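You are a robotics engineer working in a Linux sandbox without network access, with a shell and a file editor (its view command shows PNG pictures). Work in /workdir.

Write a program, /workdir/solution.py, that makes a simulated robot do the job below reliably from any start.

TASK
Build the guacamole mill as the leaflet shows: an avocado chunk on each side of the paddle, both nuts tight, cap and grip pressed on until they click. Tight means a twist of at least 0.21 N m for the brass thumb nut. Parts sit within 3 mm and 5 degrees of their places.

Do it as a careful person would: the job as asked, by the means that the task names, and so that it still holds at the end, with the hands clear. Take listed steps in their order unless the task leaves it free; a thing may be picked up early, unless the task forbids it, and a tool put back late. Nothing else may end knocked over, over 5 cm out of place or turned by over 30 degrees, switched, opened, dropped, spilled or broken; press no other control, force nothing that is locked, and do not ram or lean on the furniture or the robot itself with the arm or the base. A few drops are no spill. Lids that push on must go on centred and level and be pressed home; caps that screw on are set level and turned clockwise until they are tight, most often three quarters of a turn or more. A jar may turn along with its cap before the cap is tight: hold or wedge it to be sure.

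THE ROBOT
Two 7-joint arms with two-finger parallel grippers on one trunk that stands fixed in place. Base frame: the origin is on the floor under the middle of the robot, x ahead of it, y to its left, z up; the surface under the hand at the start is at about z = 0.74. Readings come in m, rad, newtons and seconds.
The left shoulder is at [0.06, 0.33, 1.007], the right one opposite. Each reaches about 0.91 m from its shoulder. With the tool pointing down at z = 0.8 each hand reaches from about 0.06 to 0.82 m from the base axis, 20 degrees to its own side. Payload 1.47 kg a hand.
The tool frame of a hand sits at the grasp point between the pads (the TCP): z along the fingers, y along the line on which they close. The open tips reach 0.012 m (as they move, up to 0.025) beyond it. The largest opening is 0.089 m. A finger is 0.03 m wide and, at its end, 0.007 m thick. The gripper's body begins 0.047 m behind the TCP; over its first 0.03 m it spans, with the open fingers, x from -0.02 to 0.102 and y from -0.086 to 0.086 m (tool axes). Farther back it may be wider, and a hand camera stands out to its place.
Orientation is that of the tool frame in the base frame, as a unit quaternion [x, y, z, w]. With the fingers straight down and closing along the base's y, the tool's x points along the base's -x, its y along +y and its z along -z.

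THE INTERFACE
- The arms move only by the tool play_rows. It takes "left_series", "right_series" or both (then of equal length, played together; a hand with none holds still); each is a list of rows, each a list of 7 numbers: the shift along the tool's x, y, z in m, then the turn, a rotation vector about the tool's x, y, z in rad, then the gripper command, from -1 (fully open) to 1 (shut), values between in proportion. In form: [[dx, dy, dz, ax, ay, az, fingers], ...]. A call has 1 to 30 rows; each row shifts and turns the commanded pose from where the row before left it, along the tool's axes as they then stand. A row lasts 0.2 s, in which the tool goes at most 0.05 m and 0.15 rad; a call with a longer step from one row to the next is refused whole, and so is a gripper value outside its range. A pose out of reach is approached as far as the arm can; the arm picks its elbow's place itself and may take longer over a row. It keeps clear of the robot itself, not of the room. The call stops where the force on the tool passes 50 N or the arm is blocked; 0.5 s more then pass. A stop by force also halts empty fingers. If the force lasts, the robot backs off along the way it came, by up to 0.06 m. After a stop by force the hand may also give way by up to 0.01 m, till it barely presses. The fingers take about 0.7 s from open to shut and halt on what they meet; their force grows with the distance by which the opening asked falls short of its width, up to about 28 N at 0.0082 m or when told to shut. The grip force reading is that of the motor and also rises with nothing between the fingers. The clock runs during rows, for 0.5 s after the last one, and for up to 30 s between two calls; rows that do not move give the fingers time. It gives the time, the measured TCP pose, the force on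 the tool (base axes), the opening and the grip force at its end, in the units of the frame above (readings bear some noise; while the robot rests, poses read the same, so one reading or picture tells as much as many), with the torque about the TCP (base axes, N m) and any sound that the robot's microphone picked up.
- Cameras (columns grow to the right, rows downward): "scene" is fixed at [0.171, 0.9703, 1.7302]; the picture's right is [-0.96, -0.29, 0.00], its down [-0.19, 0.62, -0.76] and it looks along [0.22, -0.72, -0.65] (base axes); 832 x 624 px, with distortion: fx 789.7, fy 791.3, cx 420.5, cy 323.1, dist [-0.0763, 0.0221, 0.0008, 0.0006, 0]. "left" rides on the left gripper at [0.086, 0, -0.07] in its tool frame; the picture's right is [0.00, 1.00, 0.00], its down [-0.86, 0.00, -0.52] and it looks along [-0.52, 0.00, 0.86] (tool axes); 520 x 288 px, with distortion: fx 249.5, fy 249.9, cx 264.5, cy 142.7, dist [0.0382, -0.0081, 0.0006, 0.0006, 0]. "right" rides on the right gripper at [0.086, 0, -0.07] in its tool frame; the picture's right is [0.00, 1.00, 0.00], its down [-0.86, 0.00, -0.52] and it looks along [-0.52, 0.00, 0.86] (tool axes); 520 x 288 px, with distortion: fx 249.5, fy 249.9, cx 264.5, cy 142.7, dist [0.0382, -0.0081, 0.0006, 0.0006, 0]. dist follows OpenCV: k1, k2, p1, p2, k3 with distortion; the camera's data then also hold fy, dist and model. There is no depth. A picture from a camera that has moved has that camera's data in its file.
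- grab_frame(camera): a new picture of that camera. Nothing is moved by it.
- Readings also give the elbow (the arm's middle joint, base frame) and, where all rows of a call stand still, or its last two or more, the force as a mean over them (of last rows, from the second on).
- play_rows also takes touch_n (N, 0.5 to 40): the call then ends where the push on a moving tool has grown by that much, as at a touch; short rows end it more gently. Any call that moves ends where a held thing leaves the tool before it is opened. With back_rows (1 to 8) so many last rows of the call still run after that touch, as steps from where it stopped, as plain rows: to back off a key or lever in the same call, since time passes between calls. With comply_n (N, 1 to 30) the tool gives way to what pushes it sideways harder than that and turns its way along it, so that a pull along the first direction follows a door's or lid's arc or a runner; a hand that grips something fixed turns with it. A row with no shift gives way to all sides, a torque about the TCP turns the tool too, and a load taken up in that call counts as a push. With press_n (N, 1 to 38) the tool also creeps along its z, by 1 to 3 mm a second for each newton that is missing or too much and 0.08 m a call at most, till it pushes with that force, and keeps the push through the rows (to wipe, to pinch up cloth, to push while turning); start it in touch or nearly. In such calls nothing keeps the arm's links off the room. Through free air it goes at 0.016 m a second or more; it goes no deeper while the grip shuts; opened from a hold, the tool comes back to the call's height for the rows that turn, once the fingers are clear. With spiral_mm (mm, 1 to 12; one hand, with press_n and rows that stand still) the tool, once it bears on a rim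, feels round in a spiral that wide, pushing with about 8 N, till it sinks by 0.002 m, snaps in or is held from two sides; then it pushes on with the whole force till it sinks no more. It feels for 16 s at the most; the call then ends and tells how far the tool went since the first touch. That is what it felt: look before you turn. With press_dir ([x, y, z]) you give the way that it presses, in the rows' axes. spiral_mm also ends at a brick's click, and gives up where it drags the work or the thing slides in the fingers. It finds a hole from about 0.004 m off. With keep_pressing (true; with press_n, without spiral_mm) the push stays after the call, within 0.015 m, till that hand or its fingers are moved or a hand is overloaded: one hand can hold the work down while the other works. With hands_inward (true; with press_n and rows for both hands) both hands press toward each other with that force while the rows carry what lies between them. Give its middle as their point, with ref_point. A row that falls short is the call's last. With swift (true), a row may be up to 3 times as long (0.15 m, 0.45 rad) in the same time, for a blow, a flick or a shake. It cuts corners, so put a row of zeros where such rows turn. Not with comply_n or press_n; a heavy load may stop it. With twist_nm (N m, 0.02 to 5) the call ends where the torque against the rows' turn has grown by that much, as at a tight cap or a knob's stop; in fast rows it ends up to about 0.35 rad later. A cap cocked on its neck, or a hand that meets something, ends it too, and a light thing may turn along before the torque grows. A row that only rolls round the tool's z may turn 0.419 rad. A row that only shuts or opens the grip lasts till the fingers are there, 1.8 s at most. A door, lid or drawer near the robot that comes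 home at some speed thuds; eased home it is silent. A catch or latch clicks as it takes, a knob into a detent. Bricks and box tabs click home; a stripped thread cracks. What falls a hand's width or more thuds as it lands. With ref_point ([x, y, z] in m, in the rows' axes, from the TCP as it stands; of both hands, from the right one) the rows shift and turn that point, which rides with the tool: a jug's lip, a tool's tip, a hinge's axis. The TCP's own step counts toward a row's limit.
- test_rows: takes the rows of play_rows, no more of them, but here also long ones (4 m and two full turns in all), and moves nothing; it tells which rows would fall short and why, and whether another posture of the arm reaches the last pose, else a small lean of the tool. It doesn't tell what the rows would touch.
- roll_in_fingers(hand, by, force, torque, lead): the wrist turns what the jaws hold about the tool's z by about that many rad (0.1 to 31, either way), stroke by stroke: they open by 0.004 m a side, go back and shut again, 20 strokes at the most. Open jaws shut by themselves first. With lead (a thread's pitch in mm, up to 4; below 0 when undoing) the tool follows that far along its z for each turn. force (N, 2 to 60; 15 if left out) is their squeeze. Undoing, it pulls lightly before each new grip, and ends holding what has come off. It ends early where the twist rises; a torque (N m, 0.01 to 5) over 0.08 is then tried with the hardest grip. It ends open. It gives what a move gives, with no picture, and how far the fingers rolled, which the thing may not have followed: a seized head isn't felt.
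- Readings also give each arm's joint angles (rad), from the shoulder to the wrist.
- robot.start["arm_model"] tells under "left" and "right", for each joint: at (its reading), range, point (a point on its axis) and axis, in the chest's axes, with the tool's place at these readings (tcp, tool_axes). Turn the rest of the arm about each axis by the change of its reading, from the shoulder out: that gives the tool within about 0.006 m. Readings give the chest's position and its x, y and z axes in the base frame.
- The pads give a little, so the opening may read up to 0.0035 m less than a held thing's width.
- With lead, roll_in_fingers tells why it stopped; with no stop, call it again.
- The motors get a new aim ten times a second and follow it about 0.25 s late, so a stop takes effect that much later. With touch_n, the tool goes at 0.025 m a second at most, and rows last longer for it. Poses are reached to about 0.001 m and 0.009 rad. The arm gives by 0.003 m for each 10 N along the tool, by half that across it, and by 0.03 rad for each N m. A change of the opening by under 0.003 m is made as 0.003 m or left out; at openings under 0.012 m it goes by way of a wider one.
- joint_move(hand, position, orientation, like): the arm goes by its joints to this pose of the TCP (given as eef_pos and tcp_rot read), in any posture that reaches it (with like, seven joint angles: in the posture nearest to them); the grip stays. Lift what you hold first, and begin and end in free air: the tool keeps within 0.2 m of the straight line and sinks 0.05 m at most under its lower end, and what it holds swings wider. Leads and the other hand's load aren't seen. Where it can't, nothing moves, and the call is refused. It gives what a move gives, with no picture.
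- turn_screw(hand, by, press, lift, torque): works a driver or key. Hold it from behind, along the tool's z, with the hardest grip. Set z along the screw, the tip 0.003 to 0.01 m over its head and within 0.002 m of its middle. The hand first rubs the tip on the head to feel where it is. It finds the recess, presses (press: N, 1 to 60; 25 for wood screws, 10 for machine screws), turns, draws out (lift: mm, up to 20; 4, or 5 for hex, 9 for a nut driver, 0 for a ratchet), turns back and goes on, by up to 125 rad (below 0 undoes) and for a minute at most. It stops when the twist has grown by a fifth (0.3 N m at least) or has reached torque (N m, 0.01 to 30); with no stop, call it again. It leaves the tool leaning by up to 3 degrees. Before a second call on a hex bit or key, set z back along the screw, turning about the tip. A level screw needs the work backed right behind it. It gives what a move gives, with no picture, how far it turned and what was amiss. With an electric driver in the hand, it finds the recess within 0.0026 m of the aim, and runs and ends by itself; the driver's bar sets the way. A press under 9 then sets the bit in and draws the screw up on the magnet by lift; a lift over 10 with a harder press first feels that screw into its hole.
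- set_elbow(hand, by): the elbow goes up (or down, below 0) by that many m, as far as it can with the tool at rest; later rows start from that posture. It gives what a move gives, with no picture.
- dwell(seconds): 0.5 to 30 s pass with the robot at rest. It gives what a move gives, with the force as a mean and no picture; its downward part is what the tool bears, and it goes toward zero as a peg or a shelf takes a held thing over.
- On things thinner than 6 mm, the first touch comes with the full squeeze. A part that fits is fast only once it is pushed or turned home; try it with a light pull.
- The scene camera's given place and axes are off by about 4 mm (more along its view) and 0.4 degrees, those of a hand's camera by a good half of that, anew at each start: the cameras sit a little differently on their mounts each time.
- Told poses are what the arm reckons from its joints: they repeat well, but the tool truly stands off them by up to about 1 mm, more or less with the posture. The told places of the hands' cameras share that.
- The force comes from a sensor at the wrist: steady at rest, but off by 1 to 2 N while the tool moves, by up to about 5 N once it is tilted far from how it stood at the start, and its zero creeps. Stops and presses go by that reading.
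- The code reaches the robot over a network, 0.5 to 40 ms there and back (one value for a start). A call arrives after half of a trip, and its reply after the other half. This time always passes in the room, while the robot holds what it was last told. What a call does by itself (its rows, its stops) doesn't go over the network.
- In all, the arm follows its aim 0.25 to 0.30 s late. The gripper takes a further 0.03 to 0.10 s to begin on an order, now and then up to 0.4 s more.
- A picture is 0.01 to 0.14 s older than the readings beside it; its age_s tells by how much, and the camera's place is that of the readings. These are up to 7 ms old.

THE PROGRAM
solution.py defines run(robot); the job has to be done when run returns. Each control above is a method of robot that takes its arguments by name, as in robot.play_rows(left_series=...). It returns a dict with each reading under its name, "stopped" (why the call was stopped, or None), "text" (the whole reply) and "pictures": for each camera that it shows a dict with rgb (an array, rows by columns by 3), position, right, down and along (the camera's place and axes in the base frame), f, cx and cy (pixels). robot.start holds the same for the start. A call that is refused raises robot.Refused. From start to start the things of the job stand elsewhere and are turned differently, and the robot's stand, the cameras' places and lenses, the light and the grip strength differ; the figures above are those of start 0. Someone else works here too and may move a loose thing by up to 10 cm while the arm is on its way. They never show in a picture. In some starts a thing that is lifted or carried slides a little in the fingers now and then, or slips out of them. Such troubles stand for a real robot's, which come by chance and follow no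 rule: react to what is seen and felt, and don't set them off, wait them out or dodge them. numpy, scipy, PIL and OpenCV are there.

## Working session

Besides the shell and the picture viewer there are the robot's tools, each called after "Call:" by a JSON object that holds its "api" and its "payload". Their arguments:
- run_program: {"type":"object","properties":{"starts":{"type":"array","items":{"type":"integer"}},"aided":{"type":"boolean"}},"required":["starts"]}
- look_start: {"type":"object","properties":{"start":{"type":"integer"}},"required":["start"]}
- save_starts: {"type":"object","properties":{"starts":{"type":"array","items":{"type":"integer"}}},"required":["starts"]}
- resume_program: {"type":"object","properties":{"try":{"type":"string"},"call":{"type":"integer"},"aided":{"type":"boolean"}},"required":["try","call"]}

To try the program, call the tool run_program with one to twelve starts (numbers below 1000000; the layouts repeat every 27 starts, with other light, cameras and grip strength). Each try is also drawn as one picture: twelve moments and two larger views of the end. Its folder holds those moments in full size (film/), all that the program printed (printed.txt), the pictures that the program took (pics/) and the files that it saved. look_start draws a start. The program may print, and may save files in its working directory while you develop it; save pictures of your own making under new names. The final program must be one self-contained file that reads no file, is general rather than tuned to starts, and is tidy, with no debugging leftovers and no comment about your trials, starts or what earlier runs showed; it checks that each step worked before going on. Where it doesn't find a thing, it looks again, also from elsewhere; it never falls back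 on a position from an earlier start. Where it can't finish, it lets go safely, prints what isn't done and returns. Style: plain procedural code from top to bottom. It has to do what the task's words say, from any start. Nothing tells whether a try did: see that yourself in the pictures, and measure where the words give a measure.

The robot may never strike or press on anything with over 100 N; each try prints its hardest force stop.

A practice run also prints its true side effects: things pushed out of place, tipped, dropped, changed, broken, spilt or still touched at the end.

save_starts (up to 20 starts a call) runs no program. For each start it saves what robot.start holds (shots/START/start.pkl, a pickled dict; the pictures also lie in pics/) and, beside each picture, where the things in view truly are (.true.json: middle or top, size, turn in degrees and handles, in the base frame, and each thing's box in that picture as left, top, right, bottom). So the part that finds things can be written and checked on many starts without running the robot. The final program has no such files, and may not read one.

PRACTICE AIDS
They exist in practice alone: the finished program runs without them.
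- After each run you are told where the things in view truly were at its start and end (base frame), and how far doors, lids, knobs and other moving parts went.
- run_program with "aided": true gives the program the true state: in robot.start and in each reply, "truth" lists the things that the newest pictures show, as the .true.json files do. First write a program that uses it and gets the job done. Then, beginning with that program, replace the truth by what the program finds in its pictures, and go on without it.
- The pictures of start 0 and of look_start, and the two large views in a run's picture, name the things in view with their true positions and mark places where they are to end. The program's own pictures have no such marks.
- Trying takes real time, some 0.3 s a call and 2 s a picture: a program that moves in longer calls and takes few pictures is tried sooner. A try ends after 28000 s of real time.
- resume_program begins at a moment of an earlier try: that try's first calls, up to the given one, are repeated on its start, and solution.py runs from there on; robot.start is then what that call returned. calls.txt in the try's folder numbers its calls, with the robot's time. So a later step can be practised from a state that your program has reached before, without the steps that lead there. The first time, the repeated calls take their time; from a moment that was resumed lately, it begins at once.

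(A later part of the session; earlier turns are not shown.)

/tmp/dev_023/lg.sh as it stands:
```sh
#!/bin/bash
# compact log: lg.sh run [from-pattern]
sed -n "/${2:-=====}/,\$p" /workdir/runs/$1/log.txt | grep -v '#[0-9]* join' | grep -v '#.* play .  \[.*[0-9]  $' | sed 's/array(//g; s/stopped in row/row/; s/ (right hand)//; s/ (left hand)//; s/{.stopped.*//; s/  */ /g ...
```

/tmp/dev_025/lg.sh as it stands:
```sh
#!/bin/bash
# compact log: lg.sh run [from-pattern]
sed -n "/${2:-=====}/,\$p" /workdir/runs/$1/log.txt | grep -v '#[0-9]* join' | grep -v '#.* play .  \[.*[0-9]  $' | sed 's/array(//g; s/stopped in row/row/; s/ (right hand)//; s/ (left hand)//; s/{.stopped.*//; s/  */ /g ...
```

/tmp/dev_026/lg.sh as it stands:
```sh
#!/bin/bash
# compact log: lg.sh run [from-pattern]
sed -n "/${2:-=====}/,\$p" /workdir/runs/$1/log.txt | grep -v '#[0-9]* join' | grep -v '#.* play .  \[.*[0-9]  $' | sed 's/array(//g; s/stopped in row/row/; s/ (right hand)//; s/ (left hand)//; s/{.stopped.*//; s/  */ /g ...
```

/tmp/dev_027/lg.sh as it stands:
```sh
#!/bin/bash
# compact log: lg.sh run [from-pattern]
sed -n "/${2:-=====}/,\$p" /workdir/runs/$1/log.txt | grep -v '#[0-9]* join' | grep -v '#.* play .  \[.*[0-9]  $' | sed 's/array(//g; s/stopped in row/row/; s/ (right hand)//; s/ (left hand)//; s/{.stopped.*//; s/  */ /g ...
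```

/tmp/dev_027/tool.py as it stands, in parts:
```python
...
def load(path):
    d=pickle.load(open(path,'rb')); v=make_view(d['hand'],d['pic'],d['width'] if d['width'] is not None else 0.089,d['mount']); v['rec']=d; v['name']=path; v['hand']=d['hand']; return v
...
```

```bash
cd /workdir/dev; sed -n 290,560p 70_steps.py
```

```text
        go(hand, shifted(seat['pose'], Z * (height + rest)) @ inverse(held_pose()) @ STATE['aim'][hand], stride=0.002)
        log('line', held_pose()[:3, 3] - seat['pose'][:3, 3], np.degrees(turn_of(held_pose() @ inverse(seat['pose']))))


def is_on_rod():
    """Whether something holds the spacer in the fingers from the side."""
    hand, along = STATE['held']['hand'], placed('base')[0]['pose'][:3, 1]
    start = STATE['aim'][hand]
    for way in (2, -2, 3.5, -3.5):
        if np.linalg.norm(push_on_part()[:2]) > 1.3:
            break
        go(hand, shifted(start, along * way * MM), stride=0.002)
    held_aside = np.linalg.norm(push_on_part()[:2]) > 1.3
    log('rod', push_on_part(), way)
    if STATE['aim'][hand] is not start:
        go(hand, start, stride=0.002)
    return held_aside


def lower_into(seat):
    """Lowers the held part into its seat. The bridge goes onto the paddle's shaft first, and with it to the rods."""
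    held = STATE['held']
    hand, kind, top = held['hand'], held['part']['kind'], max([0.002, *seat['catches']])
    go(hand, *[tool_for(shifted(seat['pose'], Z * (top + height))) for height in (0.016, 0.01)], stride=0.004, touch_n=8)
    held['weight'] = reading(hand, 'ft_force')
    if 'place' not in seat:
        slide_down(seat, 0 if seat['short'] else -2.5 * MM, 2.5 * MM)
        return
    line_up(seat, top + 3 * MM)
    if kind == 'bridge':
        to_rods = (placed('deck')[0]['pose'] - seat['pose'])[:3, 3] * [1, 1, 0]
        slide_down(seat, 0.043, 0.045)
        line_up(seat, 0.037)
        slide_down(seat, 0.0315, 0.033)
        go(hand, shifted(STATE['aim'][hand], to_rods), stride=0.001)
    end = 0 if seat['short'] else 2 * MM if kind == 'grip' else -6 * MM
    borne = slide_down(seat, end, LOW_ENOUGH.get(kind, 3.5) * MM)
    if end < 0 and not borne or 'spacer' in kind and not is_on_rod():
        raise Setback(f'the {kind} meets nothing where it should go')
    if kind == 'nut' and height_over(seat) < 3 * MM:
        raise Setback('the nut slides down the rod without taking its thread')


def let_go(seat):
    """Opens the fingers a little and draws the hand straight up."""
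    held = STATE['held']
    hand, part, pose = held['hand'], held['part'], held_pose()
    felt = is_held() and not seat['short'] and part['kind'] not in ('nut', 'cap', 'grip')
    set_opening(hand, release_opening(held['width']))
    sag = turn(X * CRANK_SAG * (part['kind'] == 'crank' and 'place' in seat))
    part['pose'] = frame([*pose[:2, 3], seat['pose'][2, 3] - seat['short']], seat['pose'][:3, :3] @ sag)
    part.update(placed='place' in seat, place=seat.get('place'), score=1.0, hand=hand, felt=felt, home=False)
    STATE.update(held=None, grip=None)
    lift(hand, 0.02, stride=0.005)
    lift(hand, max(seat['rise'] - 0.02, 0.001), stride=0.02)


def set_aside(part):
    """Moves a loose part to a free spot where it is easy to take."""
    found, views = close_look(part)
    plan = found and plan_aside(found)
    if not plan:
        raise Setback(f"there is no way to move the {part['kind']} aside")
    log('aside', part['kind'], plan['hand'], round(plan['cost'], 2), plan['opening'])
    take(found, plan, views)
    seat = carry_to(plan['seats'])
    lower_into(seat)
    let_go(seat)


def draw_out():
    """Raises the held part out of the seat for which it was meant, with a wiggle where it binds."""
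    hand, seat = STATE['held']['hand'], STATE['held']['seat']
    for _ in range(5):
        rest = seat['rise'] - height_over(seat)
        if rest < 2 * MM or not move(hand, shifted(STATE['aim'][hand], Z * rest), stride=0.004, touch_n=6):
            return
        wiggle_down(-0.006)


def put_back():
    """Returns the held part to where it was taken."""
    held = STATE['held']
    hand, seat = held['hand'], held['from']
    draw_out()
    check_hold()
    travel(hand, tool_for(shifted(seat['pose'], Z * HOVER)))
    go(hand, tool_for(shifted(seat['pose'], Z * 0.025)), stride=0.008)
    sink(seat, -MM, touch=4)
    let_go(seat)


# ---------------------------------------------------------------- making parts fast

def clicked():
    return 'snap' in STATE['heard'] or 'click' in STATE['heard']


def roll(hand, turns, pitch):
    """Turns the nut between the fingers; returns whether the twist has risen to that of a tight nut."""
    reply = command('roll_in_fingers', hand=hand, by=float(turns * 2 * np.pi), force=20, torque=TIGHT, lead=pitch / MM)
    STATE['aim'][hand], stopped = tool_pose(hand), reply['stopped'] or ''
    if 'nothing' in stopped:
        raise Setback('the nut is not between the fingers')
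    return 'twist' in stopped


def screw_down(seat):
    """Turns the held nut down its thread till it is tight; one that binds early is backed off and started anew."""
    hand, backed_off = STATE['held']['hand'], False
    for _ in range(8):
        turns = height_over(seat) / THREAD
        tight = roll(hand, np.clip(turns + 0.3, 1.5, 4.9), THREAD if turns > 0.5 else 0.01 * THREAD)
        log('screwed', round(height_over(seat), 4))
        peek(hand)
        if tight and (height_over(seat) < 2.5 * MM or backed_off):
            return
        if tight:
            backed_off = True
            roll(hand, -1, -THREAD)
    raise Setback('the nut does not get tight')


def press_home():
    """Presses the held cap down till it clicks."""
    hand = STATE['held']['hand']
    for force in (13, 20, 30):
        if not clicked():
            stand_still(hand, 3, press_n=force, press_dir=(-tool_pose(hand)[2, :3]).tolist())
    if not clicked():
        raise Setback('the cap does not click')


def straighten(seat):
    """Turns the held crank to and fro through its play, which brings it and the paddle in line with the bridge."""
    hand, pose = STATE['held']['hand'], held_pose()
    heading = wrap(heading_of(placed('bridge')[0]['pose']), np.pi)
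    off = heading - heading_of(pose)
    go(hand, *[nudged(STATE['aim'][hand], pose[:3, 3], np.eye(3), [0, 0, 0, 0, 0, off + side * np.copysign(CRANK_PLAY, off)])
               for side in (1, -1, 0)], stride=0.001)
    seat['pose'][:3, :3] = placed('paddle')[0]['pose'][:3, :3] = turn(Z * heading)


def fasten(seat):
    """Screws down the held nut, straightens the held crank or presses on the held cap."""
    part = STATE['held']['part']
    if part['kind'] == 'nut':
        screw_down(seat)
    elif part['kind'] == 'crank':
        straighten(seat)
    elif part['kind'] == 'cap':
        press_home()
    part['fast'] = part['kind'] == 'nut' or clicked()


def plan_squeeze():
    """The hand and the level tool pose with one finger under the crank's end and the other over the grip."""
    place, points = places('grip')[0], obstacles(*placed('crank'), *placed('grip'))
    ways = [turn(Z * np.radians(heading)) @ place[:3, 0] for heading in (0, -10, 10, -20, 20, -30, 30, -40, 40)]
    goals = [frame(apply(place, [0, aside, 0.014]) - way * (tip_reach(SQUEEZE_OPENING) - 0.007), np.c_[np.cross(up, way), up, way])
             for way in ways for aside in (0.005, 0.008) for up in (Z, -Z)]
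    gaps = np.array([min(gap_to(points, goal @ frame(-Z * back), hand_boxes(SQUEEZE_OPENING)) for back in (0, 0.01, 0.02))
                     for goal in goals])
    plans = []
    for rank, hand in enumerate(HANDS):
        costs = judge(hand, [goal @ frame(-Z * 0.05) for goal in goals], [SQUEEZE_OPENING], obstacles(), 0.04)
        costs[(gaps < MM) | ~postures(hand, goals)[1]] = np.inf
        costs += np.arange(len(goals)) / 30 + rank
        plans.append((costs.min(), hand, goals[costs.argmin()]))
    cost, hand, goal = min(plans, key=lambda plan: plan[0])
    if not np.isfinite(cost):
        raise Setback('no hand gets round the end of the crank')
    return hand, goal


def squeeze_grip(part):
    """Presses the grip onto its pin between two fingers, since the crank would give way to a push from above."""
    hand, goal = plan_squeeze()
    travel(hand, goal @ frame(-Z * 0.05))
    set_opening(hand, SQUEEZE_OPENING)
    go(hand, goal @ frame(-Z * 0.027), stride=0.008)
    go(hand, shifted(STATE['aim'][hand], Z * (goal[2, 3] - tool_pose(hand)[2, 3])))
    STATE['heard'] = ''
    if not move(hand, STATE['aim'][hand] @ frame(Z * 0.027), stride=0.003, touch_n=2.5):
        peek(hand)
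        set_opening(hand, 0)
        stand_still(hand, 3)
        peek(hand)
        set_opening(hand, SQUEEZE_OPENING)
    go(hand, STATE['aim'][hand] @ frame(-Z * 0.05), stride=0.005)
    part['fast'], placed('crank')[0]['home'] = clicked(), False
    if not part['fast']:
        raise Setback('the grip does not click')


# ---------------------------------------------------------------- looking at the mill

def uncovered(part, view):
    """A picture with the outlines of the parts that sit over a placed part."""
    later = [*PLACES][['base', *PLACES].index(part['kind']):]
    above = [other for kind in later if kind not in ('paddle', 'sieve') for other in placed(kind)]
    return {**view, 'hidden': [outline(view, corners(body_of(other)))[3] for other in above]}


def carry_along(part, pose):
    """Gives a placed part a new pose. The plates go with the rods, so all that is built moves with them;
    cap and grip move with the crank."""
    change = pose @ inverse(part['pose'])
    along = ['base', *PLACES] if part['kind'] in ('base', 'deck', 'bridge') else ['cap', 'grip'] * (part['kind'] == 'crank')
    for other in STATE['parts']:
        if other is part or other['placed'] and other['kind'] in along:
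            other['pose'] = change @ other['pose']


def measure(part, view):
    """Finds where a placed part sits; returns the share of its outline that shows."""
    spin = 4 if KINDS[part['kind']]['turns'] < 3 else 0.01
    if part['kind'] == 'paddle' and placed('bridge'):
        pose, share = fit('shaft', part['pose'], [view], (2, 2, 0.01), (0.01, 0.01, 0.01), reaches=(5, 3, 2))
    else:
        doubt = [uncovered(part, view)], (3, 3, 0.2), (0.02, 0.02, spin)
        pose, share = fit(part['kind'], part['pose'], *doubt, reaches=(8, 5, 3, 2))
        if share < 0.4 and part['kind'] in ('paddle', 'crank'):
            guesses = [nudged(part['pose'], part['pose'][:3, 3], np.eye(3), np.r_[np.zeros(5), np.radians(angle)])
                       for angle in range(-176, 180, 8)]
            turned = max((fit(part['kind'], guess, *doubt) for guess in guesses), key=lambda fitted: fitted[1])
            pose, share = turned if turned[1] > share + 0.2 else (pose, share)
    log('measure', part['kind'], round(share, 2), pose[:3, 3], pose[:3, 3] - part['pose'][:3, 3], round(np.degrees(heading_of(pose)), 1))
    if share > SEEN:
        carry_along(part, pose)
        part['seen by'] = view['hand']
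    return share


def find_mill_again(plate, view):
    """Searches a picture for the mill's big plate round where it was. A part that was let go last may have stayed behind."""
    fresh = [(part, part['pose']) for part in placed('bowl') + placed('chunk') if not part['home']]
    shifts, doubt, found = np.linspace(-0.105, 0.105, 7), ((20, 20, 0.2), (0.02, 0.02, 8)), [(plate['pose'], 0.45)]
    guesses = [nudged(plate['pose'], plate['pose'][:3, 3], np.eye(3), [x, y, 0, 0, 0, spin])
               for x in shifts for y in shifts for spin in np.radians(np.linspace(-48, 48, 9))]
    rough = [fit(plate['kind'], guess, [view], *doubt, reaches=(16, 6)) for guess in guesses]
    for guess, _ in sorted(rough, key=lambda fitted: -fitted[1])[:30]:
        carry_along(plate, guess)
        found.append(fit(plate['kind'], guess, [uncovered(plate, view)], *doubt))
    carry_along(plate, max(found, key=lambda fitted: fitted[1])[0])
    log('mill again', round(max(f[1] for f in found), 2), plate['pose'][:3, 3] - found[0][0][:3, 3], round(np.degrees(heading_of(plate['pose'])), 1))
    for part, before in fresh:
        part['pose'] = max(part['pose'], before, key=lambda pose: fit(part['kind'], pose, [view], (3, 3, 1), (1, 1, 3))[1])


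def inspect(hand, kinds, heading=0):
    """Looks at the mill from above; measures its plates, the paddle or the crank, and the placed parts of some kinds."""
    plate = (placed('deck') or placed('base'))[0]
    for count in range(3):
        view = view_of(apply((placed('bridge') or [plate])[0]['pose'], Z * 0.02), 0.22, heading + AHEAD, hand)
        plate['score'] = measure(plate, view)
        if plate['score'] > 0.55:
            break
        if count == 2:
            raise Setback('the mill is not to be seen where it was')
        find_mill_again(plate, view_of(apply(plate['pose'], Z * 0.02), 0.36, count * np.pi / 2 + AHEAD, hand))
    kinds = {*kinds, 'bridge', 'crank' if placed('crank') else 'paddle'} - {plate['kind']}
    for kind in sorted(kinds, key=['base', 'bridge', *PLACES].index):
        for part in placed(kind):
            part['score'] = measure(part, view)
```

```bash
cd /workdir/dev; cat tool.py z.py /tmp/c1.py /tmp/n7.py lg.sh sub.py; ls /workdir/runs
```

```text
import sys,pickle,glob,json,os
for f in sorted(glob.glob('/workdir/dev/[1-7][0-9]_*.py')): exec(compile(open(f).read(),f,'exec'))
np.set_printoptions(precision=4,suppress=True,linewidth=170)
log=peek=lambda *a: None
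STATE['wood']={}
def start_mount(s,h):
    st=pickle.load(open(f'/workdir/shots/{s}/start.pkl','rb'))
    return calibrate([make_view(h,st['pictures'][h],0.089,CAMERA_MOUNT)])
def oldview(run,name,s,h,w=0.089):
    return make_view(pickle.load(open(f'/workdir/runs/{run}/{name}.pkl','rb')),w,start_mount(s,h))
def rectify(v,o,a,b,ra,rb,res,grid=0.005):
    A,B=np.meshgrid(np.arange(ra[0],ra[1],res),np.arange(rb[1],rb[0],-res))
    uv=project(v,np.array(o)+A[...,None]*np.array(a)+B[...,None]*np.array(b)).astype(np.float32)
    im=cv2.remap(v['image'],uv[...,0],uv[...,1],cv2.INTER_CUBIC)
    im=(255*(im.clip(0,255)/255)**0.8).astype(np.uint8)[:,:,::-1].copy(); ov=im.copy()
    for k in range(-60,61):
        col=(0,0,255) if k==0 else (255,0,0) if k%2==0 else (255,255,0)
        c=int(round((k*grid-ra[0])/res)); cv2.line(ov,(c,0),(c,im.shape[0]),col,1)
        c=int(round((rb[1]-k*grid)/res)); cv2.line(ov,(0,c),(im.shape[1],c),col,1)
    return cv2.addWeighted(im,0.65,ov,0.35,0)
def side(v,o,ra,rb,res,grid=0.005):
    d=unit((np.array(o)-v['eye'][:3,3])*[1,1,0]); return rectify(v,o,np.cross(d,Z),Z,ra,rb,res,grid)
def tile(ims,out='/workdir/m.png',W=1900):
    rows=[[]];x=0
    for i in ims:
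        if x+i.shape[1]>W and rows[-1]: rows.append([]);x=0
        rows[-1].append(i);x+=i.shape[1]+4
    H=sum(max(i.shape[0] for i in r)+4 for r in rows);Wd=max(sum(i.shape[1]+4 for i in r) for r in rows);O=np.zeros((H,Wd,3),np.uint8);y=0
    for r in rows:
        x=0
        for i in r: O[y:y+i.shape[0],x:x+i.shape[1]]=i;x+=i.shape[1]+4
        y+=max(i.shape[0] for i in r)+4
    cv2.imwrite(out,O)
class Fake:
    class Refused(Exception): pass
    def __init__(s,n): s.start=pickle.load(open(f'/workdir/shots/{n}/start.pkl','rb'))
def load(path):
    d=pickle.load(open(path,'rb')); v=make_view(d['hand'],d['pic'],d['width'] if d['width'] is not None else 0.089,d['mount']); v['rec']=d; v['name']=path; v['hand']=d['hand']; return v
def views(run): return [load(f) for f in sorted(glob.glob(f'/workdir/runs/{run}/v*.pkl'))]
def show(v,scale=1,text=None):
    im=cv2.resize((255*(v['image'].clip(0,255)/255)**0.8).astype(np.uint8)[:,:,::-1],None,fx=scale,fy=scale,interpolation=cv2.INTER_CUBIC).copy()
    cv2.putText(im,text or (os.path.basename(v['name'])[:4]+' '+str(v['rec']['tag'])),(3,14),0,0.5,(0,255,255),1); return im
def tri(*pairs):
    A=np.zeros((3,3));B=np.zeros(3)
    for v,px in pairs:
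        d=unit(rays(v,px));M=np.eye(3)-np.outer(d,d);A+=M;B+=M@v['eye'][:3,3]
    return np.linalg.solve(A,B)
NAMES={'mill base':'base','little blue bowl':'bowl','hopper deck':'deck','steel hopper':'hopper','sieve disc':'sieve','mashing paddle':'paddle','peeled avocado chunk':'chunk','bearing bridge':'bridge','black crank':'crank','brass thumb nut':'nut','brass shaft cap':'cap','green crank grip':'grip','long spacer':'long spacer','short spacer':'short spacer','mill leaflet':'leaflet'}
def true_pose(t):
    k=NAMES[t['name']]; b=KINDS[k]['body']; c=(b.min(0)+b.max(0))/2
    R=turn(Z*np.radians(t['yaw']+90))
    return k,frame(np.array(t['centre'])-R@c,R)
def draw(im,v,kind,pose,scale,col=(0,255,0)):
    for c,sp,px,n in contours(v,kind,pose):
        for p in px: cv2.circle(im,tuple(np.round(((p+.5)*scale-.5)*16).astype(int).tolist()),10,col,-1,cv2.LINE_AA,4)
def crop(im,v,kind,pose,scale,pad=14):
    p=project(v,apply(pose,KINDS[kind]['body'])); lo=np.maximum((p.min(0)-pad)*scale,0).astype(int); hi=np.maximum((p.max(0)+pad)*scale,1).astype(int); return im[lo[1]:hi[1],lo[0]:hi[0]].copy()
def surveys():
    out={}
    for s in (0,1,2,5,7,11,12,14):
        out[s]=[]
        for n,h in (('s0','left'),('s1','right'),('s2','right')):
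            v=oldview(f'008_start{s}',n,s,h); v['truth']=pickle.load(open(f'/workdir/runs/008_start{s}/{n}.pkl','rb'))['truth']; v['name']=f'{s}{n}'; v['rec']={'tag':''}; out[s].append(v)
    return out
sys.path.insert(0,'/workdir')
def alltruth(s,V=()):
    T={}
    for f in glob.glob(f'/workdir/shots/{s%27}/pics/*.true.json'):
        for t in json.load(open(f))['things']: T[t['name'],tuple(np.round(t['centre'],2))]=t
    for v in V:
        for t in v.get('truth') or []: T[t['name'],tuple(np.round(t['centre'],2))]=t
    return [t for t in T.values() if t['name'] in NAMES]
def compare(parts,T):
    o=''; used=set()
    for p in parts:
        b=KINDS[p['kind']]['body']; c=apply(p['pose'],(b.min(0)+b.max(0))/2)
        C=[t for t in T if NAMES[t['name']]==p['kind']]
        if not C: o+=' ?%s(%.2f,%s,L%d)'%(p['kind'],p['score'],np.round(c,3),lean_of(p['pose'])); continue
        t=min(C,key=lambda t:np.linalg.norm(c-t['centre'])); e=(c-t['centre'])*1000; used.add(id(t))
        dl=min(lean_of(p['pose']),180-lean_of(p['pose']))-min(t['tilt'],180-t['tilt'])
        if np.abs(e).max()>3.5 or abs(dl)>6 or p['score']<0.5: o+=' %s(%.2f e%s L%d/%d)'%(p['kind'],p['score'],np.round(e).astype(int),lean_of(p['pose']),t['tilt'])
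    for k in KINDS:
        n=sum(p['kind']==k for p in parts)
        if n<KINDS[k]['count'] and k!='leaflet': o+=' MISSING '+k
    return o
def setup(run,s):
    STATE.pop('bench',None); get_ready(Fake(s%27)); V=views(run)
    for v in V: v['truth']=v['rec']['truth']
    p=[p for p in sort_out(sightings('base',V[:2])+sightings('deck',V[:2]),[]) if p['kind']=='base'][0]
    p.update(pose=p['pose'] @ frame(axes=turn(Z * np.pi * (p['pose'][0, 0] < 0))), placed=True)
    STATE['parts'],STATE['bench']=[p],p['pose']
    for v in V: v.pop('clear',None)
    return V
def overlay(V,parts,scale=1.2):
    ims=[]
    for v in V:
        im=show(v,scale)
        for p in parts: draw(im,v,p['kind'],p['pose'],scale)
        ims.append(im)
    return ims
def why(hand,poses,openings,points,rise):
    poses=np.array(poses); angles,good=postures(hand,poses); above,ga=postures(hand,[shifted(p,Z*rise) for p in poses],angles); ag=arm_gaps(hand,angles,points)
    for i,p in enumerate(poses):
        B=hand_boxes(openings[0]); gs=[min(gap_to(points,shifted(p,Z*h),b[None]) for h in np.linspace(0,rise,3)) for b in B]
        print('   hd %4.0f tilt %2.0f'%(np.degrees(np.arctan2(p[1,0],p[0,0])),180-lean_of(p)),good[i],ga[i],angles[i].round(2),'dq %.2f arm %.3f head %.4f gap %.4f box %d'%(np.abs(above[i]-angles[i]).max(),ag[i],min(headroom(p[None],hand_boxes(o))[0] for o in openings),min(gs),np.argmin(gs)))
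def build_to(last):
    for kind in PLACES:
        if kind==last: return
        for n in range(KINDS[kind]['count']):
            L=loose(kind)
            if L: STATE['parts']=[p for p in STATE['parts'] if p is not L[0]]
            STATE['parts'].append({'kind':kind,'pose':places(kind)[n],'placed':True,'score':1,'place':n})
def at(run,n,start=None):
    v=load(f'/workdir/runs/{run}/v{n:03d}.pkl'); r=v['rec']
    if 'robot' not in STATE: get_ready(Fake(int(run.split('start')[1])%27))
    STATE['parts'],STATE['held']=r['parts'],r['held']; STATE['battens']=r.get('battens') or []; STATE['wood'].update(r.get('wood') or {})
    STATE['bench']=r['bench'] if r.get('bench') is not None else r['parts'][0]['pose']
    return v
def pic(run,n,scale=1.2,model=True):
    v=at(run,n); im=show(v,scale)
    if model:
        for p in STATE['parts']:
            if STATE['held'] and p is STATE['held']['part']: draw(im,v,p['kind'],v['tool']@STATE['held']['pose'],scale,(0,0,255))
            else: draw(im,v,p['kind'],p['pose'],scale)
    return im
exec(open('/workdir/dev/tool.py').read())
import re
def looks(run,a,b):
    return [int(m[1]) for m in re.finditer(r'#(\d+) look',open(f'runs/{run}/log.txt').read()) if a<=int(m[1])<=b]
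def zoom(run,n,kind,scale=3,pad=30,model=True):
    v=at(run,n); im=show(v,scale); H=STATE['held']
    P=[(v['tool']@H['pose'] if H and p is H['part'] else p['pose']) for p in STATE['parts'] if p['kind']==kind]
    if model:
        for p in P: draw(im,v,kind,p,scale)
    c=crop(im,v,kind,P[0],scale,pad); cv2.putText(c,str(n),(3,14),0,0.5,(0,255,255),1); return c
exec(open('/workdir/dev/tool.py').read())
def ck(run,n):
    d=pickle.load(open(f'/workdir/runs/{run}/ck{n:03d}.pkl','rb'))
    get_ready(Fake(int(run.split('start')[1])%27)); STATE['robot'].start.update(d.pop('start')); STATE.update(d)
    for p in STATE['parts']: print('%-13s'%p['kind'],p['placed'],middle_of(p),'lean %.0f hd %.0f'%(lean_of(p['pose']),np.degrees(heading_of(p['pose']))),round(p['score'],2))
exec(open('/workdir/dev/z.py').read())
def sharp(kind,pose,views):
    rows=np.vstack([part_rows(v,kind,pose,2) for v in views])
    if len(rows)<4: return 0
    o,s,p=rows[:,6:9].T
    return np.average(s*np.exp(-((o-np.clip(np.median(o),-.5,.5))/0.7)**2),weights=0.3+0.7*p)
R=[]
for run,n,kind,e,tilt,ln,ref in pickle.load(open('/tmp/holds.pkl','rb')):
    if ref is None or min(tilt,180-tilt)>12 and abs(tilt-ln)>12: continue
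    view=at(run,n); held=STATE['held']; tool=view['tool']
    pads = apply(tool, Z * (tip_reach(held['width']) - 0.007))
    axes = np.c_[unit(np.cross(tool[:3, 1], Z)), tool[:3, 1], unit(np.cross(np.cross(tool[:3, 1], Z), tool[:3, 1]))]
    roll = 4 if kind in ('bowl', 'hopper') else 0.4
    p0=tool@held['pose']; b=KINDS[kind]['body']; c=(b.min(0)+b.max(0))/2
    F=[fit(kind,shifted(p0,-Z*d*MM),[view],(0.3,0.2,0.6 if d==0 else 1.5),(roll,1,0.4),axes,pads,(5,3,2)) for d in (0,3,6,9,13)]+[fit(kind,p0,[view],(1,0.3,4),(roll,5,0.6),axes,pads,(16,10,6,3,2))]
    R.append((run,n,kind,e-ref,[((apply(p,c)-apply(p0,c))*1000,s,sharp(kind,p,[view]),np.degrees(np.linalg.norm(turn_of(p@inverse(p0))))) for p,s in F]))
pickle.dump(R,open('/tmp/holdfits.pkl','wb'))
for run,n,kind,t,F in R:
    best=max(range(6),key=lambda i:F[i][2])
    if t[2]<-2.5 or F[best][2]>F[0][2]+0.025 and abs(F[best][0][2]-F[0][0][2])>1.2:
        print(run[:3],run[9:],n,kind,'true %.1f'%t[2],' | '.join('%.1f s%.2f k%.2f r%.0f'%(f[0][2],f[1],f[2],f[3]) for f in F))
#!/bin/bash
# compact log: lg.sh run from-call to-call   (A=1: all moves too)
awk -v a=${2:-0} -v b=${3:-99999} '{if(match($0,/ #[0-9]+ /)) n=substr($0,RSTART+2,RLENGTH-3)+0} n>=a && n<=b' /workdir/runs/$1/log.txt | if [ -n "$A" ]; then cat; else grep -v '#[0-9]* join.*[0-9]  $' | grep -v '#.* play .  \[.*[0-9]  $' | grep -v '#[0-9]* look'; fi | sed 's/array(//g; s/np.float64//g; s/stopped in row/row/; s/ (right hand)//; s/ (left hand)//; s/{.stopped.*//; s/  */ /g; s/ real [0-9]*//' | cut -c1-${W:-170}
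def sub(f,a,b):
    s=open('/workdir/dev/'+f).read(); assert s.count(a)==1,(f,a,s.count(a)); open('/workdir/dev/'+f,'w').write(s.replace(a,b))
003_start3
004_start4
005_start4
006_start4
007_start3
008_start0
008_start1
008_start11
008_start12
008_start14
008_start2
008_start5
008_start7
009_start1
009_start12
009_start18
009_start9
010_start1
010_start12
011_start27
011_start28
011_start30
011_start31
011_start32
011_start38
011_start41
011_start45
012_start1
012_start10
012_start21
012_start6
013_start1
013_start10
013_start19
013_start6
014_start6
015_start6
016_start6
017_start6
018_start6
019_start6
020_start6
021_start6
022_start6
023_start57
023_start65
023_start68
023_start72
024_start107
024_start81
024_start82
024_start86
024_start88
024_start92
024_start95
024_start97
025_start113
025_start84
025_start93
025_start99
026_start113
026_start140
026_start84
026_start99
027_start108
027_start126
027_start134
027_start167
```

```bash
cd /workdir; cat > /tmp/n8.py <<'E'
import pickle,numpy as np,collections
R=pickle.load(open('/tmp/holdfits.pkl','rb'))
print(len(R))
def old(F): return F[5] if F[5][1]>F[0][1]+0.08 else F[0]
def new(F,m,w=0,idx=(0,1,2,3,5)):
    return F[max(idx,key=lambda i:F[i][2]+w*F[i][1]+m*(i==0)-0.2*(F[i][0][2]>2))]
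for name,rule in [('old',old)]+[(f'm{m} w{w}',lambda F,m=m,w=w:new(F,m,w)) for w in (0,0.5,1) for m in (0.04,0.06,0.08,0.11,0.15)]:
    E=collections.defaultdict(list)
    for run,n,kind,t,F in R:
        E[kind].append(rule(F)[0][2]-t[2])
    a=np.concatenate(list(E.values()))
    print(name,'rms %.2f'%np.sqrt((a**2).mean()),'>2:',(abs(a)>2).sum(),'>3:',(abs(a)>3).sum(),{k:[round(x,1) for x in v if abs(x)>2.2] for k,v in E.items() if max(map(abs,v))>2.2})
E
python3 /tmp/n8.py | sed 's/np.float64//g'
```

```text
264
old rms 1.44 >2: 24 >3: 11 {'long spacer': [(3.1), (-2.5)], 'bowl': [(-2.3), (6.1), (4.9)], 'deck': [(-9.1)], 'hopper': [(-2.2)], 'sieve': [(2.9)], 'paddle': [(4.7), (4.5)], 'chunk': [(-2.3)], 'short spacer': [(-2.8)], 'bridge': [(4.3), (3.2), (2.5), (4.7)], 'nut': [(-5.3), (-7.2), (-2.2)], 'crank': [(-2.7), (-2.7)]}
m0.04 w0 rms 1.44 >2: 30 >3: 9 {'long spacer': [(-2.5)], 'bowl': [(-2.9), (6.1), (4.9)], 'deck': [(-9.1)], 'hopper': [(-2.3), (-2.2)], 'paddle': [(-2.5)], 'chunk': [(-2.7), (-2.5), (-2.3), (-2.4), (-2.5)], 'short spacer': [(-2.3), (-2.8)], 'bridge': [(3.2), (2.5), (-3.2), (-3.2)], 'nut': [(-3.8), (-5.3), (-7.2), (-2.2)], 'crank': [(-2.7), (-2.7)]}
m0.06 w0 rms 1.41 >2: 28 >3: 9 {'long spacer': [(-2.5)], 'bowl': [(-2.3), (6.1), (4.9)], 'deck': [(-8.5)], 'hopper': [(-2.2)], 'sieve': [(2.9)], 'paddle': [(-2.5)], 'chunk': [(-2.7), (-2.5), (-2.3)], 'short spacer': [(-2.3), (-2.8)], 'bridge': [(3.2), (2.5), (-3.2), (-3.2)], 'nut': [(-3.8), (-5.3), (-7.2), (-2.2)], 'crank': [(-2.7), (-2.7)]}
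m0.08 w0 rms 1.39 >2: 26 >3: 9 {'long spacer': [(-2.5)], 'bowl': [(-2.3), (6.1), (4.9)], 'deck': [(-8.5)], 'hopper': [(-2.2)], 'sieve': [(2.9)], 'chunk': [(-2.5), (-2.3)], 'short spacer': [(-2.3), (-2.8)], 'bridge': [(3.2), (2.5), (-3.2), (-3.2)], 'nut': [(-3.8), (-5.3), (-7.2), (-2.2)], 'crank': [(-2.7), (-2.7)]}
m0.11 w0 rms 1.41 >2: 24 >3: 11 {'long spacer': [(-2.5)], 'bowl': [(-2.3), (6.1), (4.9)], 'deck': [(-8.5)], 'hopper': [(-2.2)], 'sieve': [(2.9)], 'short spacer': [(-2.8)], 'bridge': [(4.3), (3.2), (2.5), (-3.2), (-3.2), (4.7)], 'nut': [(-3.8), (-5.3), (-7.2), (-2.2)], 'crank': [(-2.7), (-2.7)]}
m0.15 w0 rms 1.42 >2: 24 >3: 11 {'long spacer': [(-2.5)], 'bowl': [(-2.3), (6.1), (4.9)], 'deck': [(-8.5)], 'hopper': [(-2.2)], 'sieve': [(2.9)], 'short spacer': [(-2.8)], 'bridge': [(4.3), (3.2), (2.5), (-3.2), (-3.2), (4.7)], 'nut': [(-3.8), (-5.3), (-7.2), (-2.2)], 'crank': [(-2.7), (-2.7)]}
m0.04 w0.5 rms 1.49 >2: 33 >3: 10 {'long spacer': [(-2.5)], 'bowl': [(-2.9), (6.1), (4.9)], 'deck': [(-9.1)], 'hopper': [(-2.3), (-2.2)], 'paddle': [(-2.6), (-2.5)], 'chunk': [(-2.7), (-2.3), (-2.5), (-2.3), (-2.5)], 'short spacer': [(-2.3), (-2.8)], 'bridge': [(6.2), (3.2), (2.5), (-3.2), (-3.2)], 'nut': [(-3.8), (-5.3), (-7.2), (-2.2)], 'crank': [(-2.7), (-2.7)]}
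m0.06 w0.5 rms 1.48 >2: 32 >3: 10 {'long spacer': [(-2.5)], 'bowl': [(-2.3), (6.1), (4.9)], 'deck': [(-9.1)], 'hopper': [(-2.3), (-2.2)], 'sieve': [(2.9)], 'paddle': [(-2.6), (-2.5)], 'chunk': [(-2.7), (-2.3), (-2.5), (-2.5)], 'short spacer': [(-2.3), (-2.8)], 'bridge': [(6.2), (3.2), (2.5), (-3.2), (-3.2)], 'nut': [(-3.8), (-5.3), (-7.2), (-2.2)], 'crank': [(-2.7), (-2.7)]}
m0.08 w0.5 rms 1.46 >2: 28 >3: 10 {'long spacer': [(-2.5)], 'bowl': [(-2.3), (6.1), (4.9)], 'deck': [(-9.1)], 'hopper': [(-2.2)], 'sieve': [(2.9)], 'paddle': [(-2.6), (-2.5)], 'chunk': [(-2.7), (-2.5)], 'short spacer': [(-2.3), (-2.8)], 'bridge': [(6.2), (3.2), (2.5), (-3.2), (-3.2)], 'nut': [(-3.8), (-5.3), (-7.2), (-2.2)], 'crank': [(-2.7), (-2.7)]}
m0.11 w0.5 rms 1.43 >2: 26 >3: 11 {'long spacer': [(-2.5)], 'bowl': [(-2.3), (6.1), (4.9)], 'deck': [(-8.5)], 'hopper': [(-2.2)], 'sieve': [(2.9)], 'paddle': [(-2.6)], 'chunk': [(-2.5)], 'short spacer': [(-2.8)], 'bridge': [(4.3), (3.2), (2.5), (-3.2), (-3.2), (4.7)], 'nut': [(-3.8), (-5.3), (-7.2), (-2.2)], 'crank': [(-2.7), (-2.7)]}
m0.15 w0.5 rms 1.42 >2: 24 >3: 11 {'long spacer': [(-2.5)], 'bowl': [(-2.3), (6.1), (4.9)], 'deck': [(-8.5)], 'hopper': [(-2.2)], 'sieve': [(2.9)], 'paddle': [(-2.6)], 'short spacer': [(-2.8)], 'bridge': [(4.3), (3.2), (2.5), (-3.2), (-3.2), (4.7)], 'nut': [(-3.8), (-5.3), (-7.2), (-2.2)], 'crank': [(-2.7), (-2.7)]}
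m0.04 w1 rms 1.54 >2: 35 >3: 12 {'long spacer': [(3.1), (-2.5)], 'bowl': [(-2.9), (6.1), (4.9)], 'deck': [(-9.1)], 'hopper': [(-2.3), (-2.2)], 'paddle': [(-4.0), (-2.6), (-2.5)], 'chunk': [(-2.7), (-2.3), (-2.5), (-2.5)], 'short spacer': [(-2.3), (-2.8)], 'bridge': [(6.2), (3.2), (2.5), (-2.9), (-3.2), (-3.2)], 'nut': [(-3.8), (-5.3), (-7.2), (-2.2)], 'crank': [(-2.7), (-2.7)]}
m0.06 w1 rms 1.49 >2: 33 >3: 10 {'long spacer': [(-2.5)], 'bowl': [(-2.3), (6.1), (4.9)], 'deck': [(-9.1)], 'hopper': [(-2.3), (-2.2)], 'sieve': [(2.9)], 'paddle': [(-2.6), (-2.5)], 'chunk': [(-2.7), (-2.3), (-2.5), (-2.5)], 'short spacer': [(-2.3), (-2.8)], 'bridge': [(6.2), (3.2), (2.5), (-2.9), (-3.2), (-3.2)], 'nut': [(-3.8), (-5.3), (-7.2), (-2.2)], 'crank': [(-2.7), (-2.7)]}
m0.08 w1 rms 1.49 >2: 32 >3: 10 {'long spacer': [(-2.5)], 'bowl': [(-2.3), (6.1), (4.9)], 'deck': [(-9.1)], 'hopper': [(-2.2)], 'sieve': [(2.9)], 'paddle': [(-2.6), (-2.5)], 'chunk': [(-2.7), (-2.3), (-2.5), (-2.5)], 'short spacer': [(-2.3), (-2.8)], 'bridge': [(6.2), (3.2), (2.5), (-2.9), (-3.2), (-3.2)], 'nut': [(-3.8), (-5.3), (-7.2), (-2.2)], 'crank': [(-2.7), (-2.7)]}
m0.11 w1 rms 1.49 >2: 30 >3: 11 {'long spacer': [(-2.5)], 'bowl': [(-2.3), (6.1), (4.9)], 'deck': [(-9.1)], 'hopper': [(-2.2)], 'sieve': [(2.9)], 'paddle': [(-2.6)], 'chunk': [(-2.3), (-2.5), (-2.5)], 'short spacer': [(-2.3), (-2.8)], 'bridge': [(6.2), (3.2), (2.5), (-2.9), (-3.2), (-3.2), (4.7)], 'nut': [(-3.8), (-5.3), (-7.2), (-2.2)], 'crank': [(-2.7), (-2.7)]}
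m0.15 w1 rms 1.42 >2: 24 >3: 11 {'long spacer': [(-2.5)], 'bowl': [(-2.3), (6.1), (4.9)], 'deck': [(-8.5)], 'hopper': [(-2.2)], 'sieve': [(2.9)], 'paddle': [(-2.6)], 'short spacer': [(-2.8)], 'bridge': [(4.3), (3.2), (2.5), (-3.2), (-3.2), (4.7)], 'nut': [(-3.8), (-5.3), (-7.2), (-2.2)], 'crank': [(-2.7), (-2.7)]}
```

```bash
cd /workdir; A=1 W=260 dev/lg.sh 027_start167 619 640 | head -40; echo; A=1 W=220 dev/lg.sh 027_start126 326 345 | head -30; echo; grep -n "SETBACK" runs/027*/log.txt runs/026*/log.txt | cut -c1-200
```

```text
1346.3 #619 look left
1346.3 measure deck 0.89 [ 0.4636 -0.0519 0.8488] [ 0.0007 -0.0003 -0. ] -179.7
1346.3 measure bridge 0.45 [ 0.4635 -0.0513 0.9206] [-0.0008 -0. -0. ] 0.5
1346.3 measure crank 0.65 [ 0.4631 -0.0517 0.9555] [ 0.0003 -0.0003 -0. ] -0.3
1346.3 measure cap 0.76 [ 0.4624 -0.0528 0.9675] [-0.0009 0.0003 0. ] -89.5
1346.3 off cap 0.0008 0.0
1346.3 ===== grip checkpoint 619
1349.6 #620 join l [0.2599 0.5604 1.1405] F [0.3, -1.2, 0.0] T [0.21, 0.05, -0.01] w 0.0257 0.0 
1352.4 #621 join r [ 0.2987 -0.2276 1.008 ] F [0.2, 0.3, -1.0] T [0.0, -0.03, -0.03] w 0.0319 0.1 
1358.9 #622 play r {'touch_n': 8} [ 0.2986 -0.2276 0.8574] F [0.4, 0.4, -1.3] T [0.0, 0.01, -0.02] w 0.0319 0.1 
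1358.9 #623 look right
1358.9 close look grip [(0.93, [ 0.2984, -0.1906, 0.7647]), 90)]
1361.2 #624 play r [ 0.298 -0.2279 1.0072] F [0.5, 0.6, -1.4] T [-0.02, 0.02, -0.01] w 0.0319 0.1 
1363.3 #625 join r [ 0.3042 -0.1788 0.9981] F [0.7, 0.6, -0.4] T [-0.12, 0.1, -0.03] w 0.0319 0.1 
1369.8 #626 play r {'touch_n': 8} [ 0.3029 -0.1797 0.8536] F [0.5, 0.7, -0.4] T [-0.14, 0.07, -0.03] w 0.0319 0.1 
1370.5 #627 play r {'touch_n': 8} [ 0.3034 -0.1792 0.8493] F [0.5, 0.3, -0.4] T [-0.09, 0.08, -0.02] w 0.0319 0.2 
1370.5 #628 look right
1370.5 close look grip [(0.95, [ 0.2985, -0.1906, 0.7646]), 90)]
1370.5 hole grip facing -0.54 0.56 40
1370.5 way round grip [ 0.2985 -0.1906 0.7646] 90 [-0.645 -0.7642 0.002 ] -130
1370.5 plan left 6.04 0.048 tool lean 30
1374.2 #629 join r [ 0.2602 -0.3497 1.1402] F [0.6, 0.6, -0.8] T [-0.11, 0.08, -0.02] w 0.0319 0.1 
1374.2 #630 joint_move REFUSED the robot refused a call: it found no way there; nothing moved
1381.1 #631 play l [0.5141 0.1816 1.0912] F [0.7, -3.0, 1.4] T [0.38, 0.12, 0.0] w 0.0257 0.1 
1385.4 #632 play l [ 0.3449 -0.157 1.0083] F [-0.6, -2.5, 0.5] T [0.32, -0.05, 0.05] w 0.0257 0.1 {'left hand out of reach, approached as far as the arm can': 'row 19 (row 19: the arm would meet the other arm; short by 0.015 m and 0.017 rad)'}
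1385.4 SETBACK the left hand was short of its goal
1385.4 #633 look right
1385.4 #634 look left
1385.4 ===== grip checkpoint 634
1389.3 #635 join l [0.2594 0.5601 1.14 ] F [0.8, -1.1, 0.2] T [0.19, 0.13, 0.0] w 0.0257 0.0 
1392.1 #636 join r [ 0.2989 -0.2278 1.008 ] F [0.1, 0.3, -1.5] T [0.0, -0.04, -0.02] w 0.0319 0.1 
1398.7 #637 play r {'touch_n': 8} [ 0.2985 -0.2283 0.8639] F [0.4, 0.5, -1.3] T [-0.01, 0.02, -0.02] w 0.0319 0.0 
1399.4 #638 play r {'touch_n': 8} [ 0.2988 -0.2281 0.8588] F [0.4, 0.4, -1.3] T [0.0, 0.01, 0.0] w 0.0319 0.1 
1399.4 #639 look right
1399.4 close look grip [(0.93, [ 0.2985, -0.1909, 0.7647]), 90)]
1401.9 #640 play r [ 0.2984 -0.2292 1.0096] F [0.3, 0.3, -1.4] T [0.03, 0.0, 0.0] w 0.0319 0.0 

 596.5 #326 look right
 596.5 measure deck 0.91 [ 0.6551 -0.1021 0.8492] [0.0005 0.0002 0. ] -179.2
 596.5 measure paddle 0.8 [ 0.6561 -0.104 0.8499] [-0.0004 -0.0001 -0. ] 0.9
 596.5 measure chunk 0.44 [ 0.6269 -0.1045 0.8499] [-0.0014 -0.0009 -0. ] -177.3
 596.5 off chunk 0.0013 1.8
 596.5 ===== chunk checkpoint 326
 600.4 #327 join r [ 0.4608 -0.3206 0.8879] F [-0.1, 1.0, -0.1] T [-0.13, 0.01, -0.06] w 0.0455 0.0 
 601.1 #328 play r [ 0.4615 -0.3207 0.8638] F [0.2, 0.6, -0.3] T [-0.08, 0.05, -0.03] w 0.0455 0.1 
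 601.1 #329 look right
 601.1 close look chunk [(0.76, [ 0.4925, -0.302 , 0.7665]), 0)]
 601.1 way round chunk [ 0.4925 -0.302 0.7665] 0 [0.0001 0.0001 1. ] 1
 601.1 plan right 11.9 0.064 tool lean 6
 605.1 #330 play r [ 0.4613 -0.3198 0.9383] F [-0.4, 0.9, 0.2] T [-0.11, -0.01, -0.08] w 0.0455 0.0 
 607.2 #331 join r [ 0.4914 -0.302 0.9497] F [-0.8, 0.7, 0.1] T [-0.11, -0.08, 0.02] w 0.0455 0.1 
 611.7 #332 play r {'touch_n': 8} [ 0.4911 -0.3026 0.8492] F [-0.2, 0.7, 0.0] T [-0.11, 0.0, 0.03] w 0.0455 0.1 
 612.9 #333 play r [ 0.491 -0.3026 0.8492] F [-0.3, 0.7, 0.1] T [-0.11, -0.01, 0.03] w 0.0636 0.0 
 612.9 #334 look right
 612.9 hover chunk 0.91 [ 0.0003 0.0002 -0.0003] 0
 613.9 #335 play r [ 0.4916 -0.3026 0.8333] F [-0.4, 0.8, -0.1] T [-0.12, -0.03, 0.03] w 0.0636 0.0 
 615.8 #336 play r {'touch_n': 4} [ 0.4917 -0.3017 0.8085] F [-0.2, 0.7, 0.0] T [-0.11, 0.0, 0.03] w 0.0636 0.0 
 617.8 #337 play r {'touch_n': 4} [ 0.4914 -0.3015 0.7885] F [-0.6, 0.8, 0.0] T [-0.12, -0.06, 0.03] w 0.0636 0.0 
 618.7 #338 play r [ 0.4914 -0.3015 0.7886] F [-0.7, 0.8, 0.4] T [-0.13, -0.04, 0.02] w 0.0407 2.2 
 618.7 #339 look right
 618.7 in hand 0.86 [-0.0001 0.0006 -0.0007] [ 0.3576 0.0293 -0.1098]
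 620.1 #340 play r [ 0.4913 -0.3021 0.801 ] F [-0.4, 0.7, -0.4] T [-0.1, -0.02, 0.02] w 0.0407 2.5 
 621.5 #341 play r [ 0.4909 -0.302 0.8491] F [-0.7, 0.5, -0.4] T [-0.08, -0.06, 0.02] w 0.0407 2.7 
 621.5 SETBACK no clear route for the right hand
 621.5 #342 look right
 621.5 #343 look left
 621.5 #344 look right

runs/027_start108/log.txt:214: 253.2 SETBACK the right hand was stopped in row 4 (right hand): the held thing left the tool; the commanded pose is now the measured one
runs/027_start108/log.txt:294: 341.9 SETBACK no clear route for the left hand
runs/027_start108/log.txt:430: 485.8 SETBACK the right hand was stopped (right hand): the held thing left the tool; the commanded pose is now the measured one
runs/027_start108/log.txt:477: 566.9 SETBACK no paddle is to be seen
runs/027_start108/log.txt:523: 650.5 SETBACK no paddle is to be seen
runs/027_start108/log.txt:569: 734.5 SETBACK no paddle is to be seen
runs/027_start108/log.txt:615: 816.3 SETBACK no paddle is to be seen
runs/027_start108/log.txt:661: 898.8 SETBACK no paddle is to be seen
runs/027_start108/log.txt:707: 984.2 SETBACK no paddle is to be seen
runs/027_start126/log.txt:513: 621.5 SETBACK no clear route for the right hand
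runs/027_start126/log.txt:554: 673.1 SETBACK no clear route for the right hand
runs/027_start126/log.txt:597: 730.5 SETBACK no clear route for the right hand
runs/027_start126/log.txt:640: 785.5 SETBACK no clear route for the right hand
runs/027_start126/log.txt:683: 841.6 SETBACK no clear route for the right hand
runs/027_start126/log.txt:726: 897.3 SETBACK no clear route for the right hand
runs/027_start126/log.txt:769: 954.4 SETBACK no clear route for the right hand
runs/027_start134/log.txt:159: 179.2 SETBACK the fingers did not close on the bowl as they should
runs/027_start134/log.txt:458: 520.0 SETBACK the paddle does not go into its place
runs/027_start134/log.txt:520: 619.9 SETBACK no paddle is to be seen
runs/027_start134/log.txt:566: 701.8 SETBACK no paddle is to be seen
runs/027_start134/log.txt:612: 783.5 SETBACK no paddle is to be seen
runs/027_start134/log.txt:658: 865.8 SETBACK no paddle is to be seen
runs/027_start134/log.txt:704: 951.2 SETBACK no paddle is to be seen
runs/027_start134/log.txt:750:1032.1 SETBACK no paddle is to be seen
runs/027_start167/log.txt:997:1385.4 SETBACK the left hand was short of its goal
runs/027_start167/log.txt:1024:1421.0 SETBACK the left hand was short of its goal
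runs/027_start167/log.txt:1051:1457.5 SETBACK the left hand was short of its goal
runs/027_start167/log.txt:1078:1494.8 SETBACK the left hand was short of its goal
runs/027_start167/log.txt:1105:1530.6 SETBACK the left hand was short of its goal
runs/026_start113/log.txt:774:1028.5 SETBACK there is no way to move the nut aside
runs/026_start113/log.txt:790:1043.0 SETBACK there is no way to move the nut aside
runs/026_start113/log.txt:806:1057.4 SETBACK there is no way to move the nut aside
runs/026_start113/log.txt:822:1071.9 SETBACK there is no way to move the nut aside
runs/026_start113/log.txt:1021:1432.6 SETBACK the crank does not find its way in
runs/026_start113/log.txt:1288:1725.0 SETBACK the cap does not click
runs/026_start113/log.txt:1321:1763.0 SETBACK there is no way to move the cap aside
runs/026_start113/log.txt:1339:1776.8 SETBACK there is no way to move the cap aside
runs/026_start113/log.txt:1357:1791.0 SETBACK there is no way to move the cap aside
runs/026_start113/log.txt:1375:1805.3 SETBACK there is no way to move the cap aside
runs/026_start113/log.txt:1393:1819.4 SETBACK there is no way to move the cap aside
runs/026_start113/log.txt:1411:1833.7 SETBACK there is no way to move the cap aside
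runs/026_start140/log.txt:310: 377.2 SETBACK the hopper is no longer where it was
runs/026_start140/log.txt:947:1319.9 SETBACK the cap does not click
runs/026_start140/log.txt:1067:1450.7 SETBACK the cap does not go into its place
runs/026_start140/log.txt:1138:1535.8 SETBACK the cap does not go into its place
runs/026_start140/log.txt:1207:1617.6 SETBACK the cap does not click
runs/026_start140/log.txt:1252:1669.7 SETBACK there is no room to set the cap down as it is held
runs/026_start140/log.txt:1380:1835.6 SETBACK there is no room to set the cap down as it is held
runs/026_start140/log.txt:1572:2081.3 SETBACK there is no room to set the cap down as it is held
runs/026_start84/log.txt:908:1330.9 SETBACK there is no way to move the grip aside
runs/026_start84/log.txt:936:1383.5 SETBACK there is no way to move the grip aside
runs/026_start84/log.txt:964:1436.0 SETBACK there is no way to move the grip aside
runs/026_start84/log.txt:992:1489.0 SETBACK there is no way to move the grip aside
runs/026_start84/log.txt:1020:1541.2 SETBACK there is no way to move the grip aside
runs/026_start84/log.txt:1048:1595.1 SETBACK there is no way to move the grip aside
runs/026_start84/log.txt:1076:1646.9 SETBACK there is no way to move the grip aside
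runs/026_start99/log.txt:282: 346.8 SETBACK the deck meets nothing where it should go
runs/026_start99/log.txt:343: 427.2 SETBACK the deck meets nothing where it should go
runs/026_start99/log.txt:441: 564.6 SETBACK the deck does not go into its place
runs/026_start99/log.txt:504: 640.4 SETBACK the deck meets nothing where it should go
runs/026_start99/log.txt:571: 732.4 SETBACK the deck meets nothing where it should go
runs/026_start99/log.txt:628: 803.5 SETBACK the deck meets nothing where it should go
runs/026_start99/log.txt:719: 923.5 SETBACK no clear route for the left hand
runs/026_start99/log.txt:1509:2011.6 SETBACK the chunk has left the fingers
```

```bash
cd /workdir; cat dev/plantest.py; ls shots | tr '\n' ' '; ls /tmp/*.pkl | head -40; nproc; free -g
```

```text
exec(open('/workdir/dev/tool.py').read())
import time
def scene(s):
    STATE.pop('bench',None); get_ready(Fake(s)); P=[]
    for t in alltruth(s):
        k,p=true_pose(t)
        if k=='leaflet' or any(q['kind']==k and np.linalg.norm(q['pose'][:2,3]-p[:2,3])<0.005 for q in P): continue
        if t['tilt']>1:
            if t['tilt']<80: continue
            p=resting(k,np.array(t['centre']),np.radians(t['yaw']),90,0.74 if t['centre'][2]<0.756 else 0.752)
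        else: p[2,3]=min([0.752,0.761,0.74],key=lambda z:abs(z-p[2,3]))
        P.append({'kind':k,'pose':p,'placed':k=='base','score':1})
    STATE['parts']=P; STATE['bench']=placed('base')[0]['pose']
    for p in P:
        length, spots = BATTENS.get(p['kind'], (0, ()))
        STATE['battens'] += [apply(shifted(p['pose'], Z * (BOARD_TOP - p['pose'][2, 3])), slab(length, 12, 0, 9, y=y, spacing=3)) for y in spots]
    P.append({'kind':'leaflet','pose':STATE['bench']@frame([0.17,0.02,-0.012]),'placed':True,'score':1})
def fake_aside(p):
    pl=plan_aside(p); seats=pl and pl['seats']
    if not pl: return ' %s:NOASIDE'%p['kind']
    c,seat,tool=best_seat(pl['hand'],p['kind'],pl['grip'],seats,obstacles(p)); p['pose']=shifted(tool@inverse(pl['grip']['pose']),-Z*seat['short'])
    return ' %s>%s'%(p['kind'][:6],(apply(inverse(STATE['bench']),middle_of(p))[:2]*1000).astype(int))
if __name__=='__main__':
  for s in map(int,sys.argv[1:]):
    scene(s); o=''; t0=time.time()
    for kind in PLACES:
        if kind=='deck':
            for p in under_deck(): o+=fake_aside(p)
        for n in range(KINDS[kind]['count']):
            L=sorted(loose(kind),key=lambda p:lean_of(p['pose'])); place=free_seats(kind)[0]['place']
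            if L:
                p=L[0]; pl=plan_pick(p,GRIPS[kind],free_seats(kind))
                for _ in range(2):
                  if not pl:
                    o+=fake_aside(in_the_way(p) or p); pl=plan_pick(p,GRIPS[kind],free_seats(kind))
                if pl:
                    c,seat,tool=best_seat(pl['hand'],kind,pl['grip'],free_seats(kind),obstacles(p)); place=seat['place']
                    o+=' %s:%s%.1f'%(kind[:3],pl['hand'][0],pl['cost'])
                else: o+=' %s:NOPLAN'%kind
                STATE['parts']=[q for q in STATE['parts'] if q is not p]
            STATE['parts'].append({'kind':kind,'pose':places(kind)[place],'placed':True,'score':1,'place':place})
    print(s,'%.0fs'%(time.time()-t0),o,flush=True)
0 1 10 11 12 13 14 15 16 17 18 19 2 20 21 22 23 24 25 26 27 28 29 3 30 31 32 33 34 35 36 37 38 39 4 5 6 7 8 9 /tmp/cranks.pkl
/tmp/holdfits.pkl
/tmp/holds.pkl
/tmp/nuts.pkl
/tmp/s41.pkl
2
               total        used        free      shared  buff/cache   available
Mem:               3           0           3           0           0           3
Swap:              0           0           0
```

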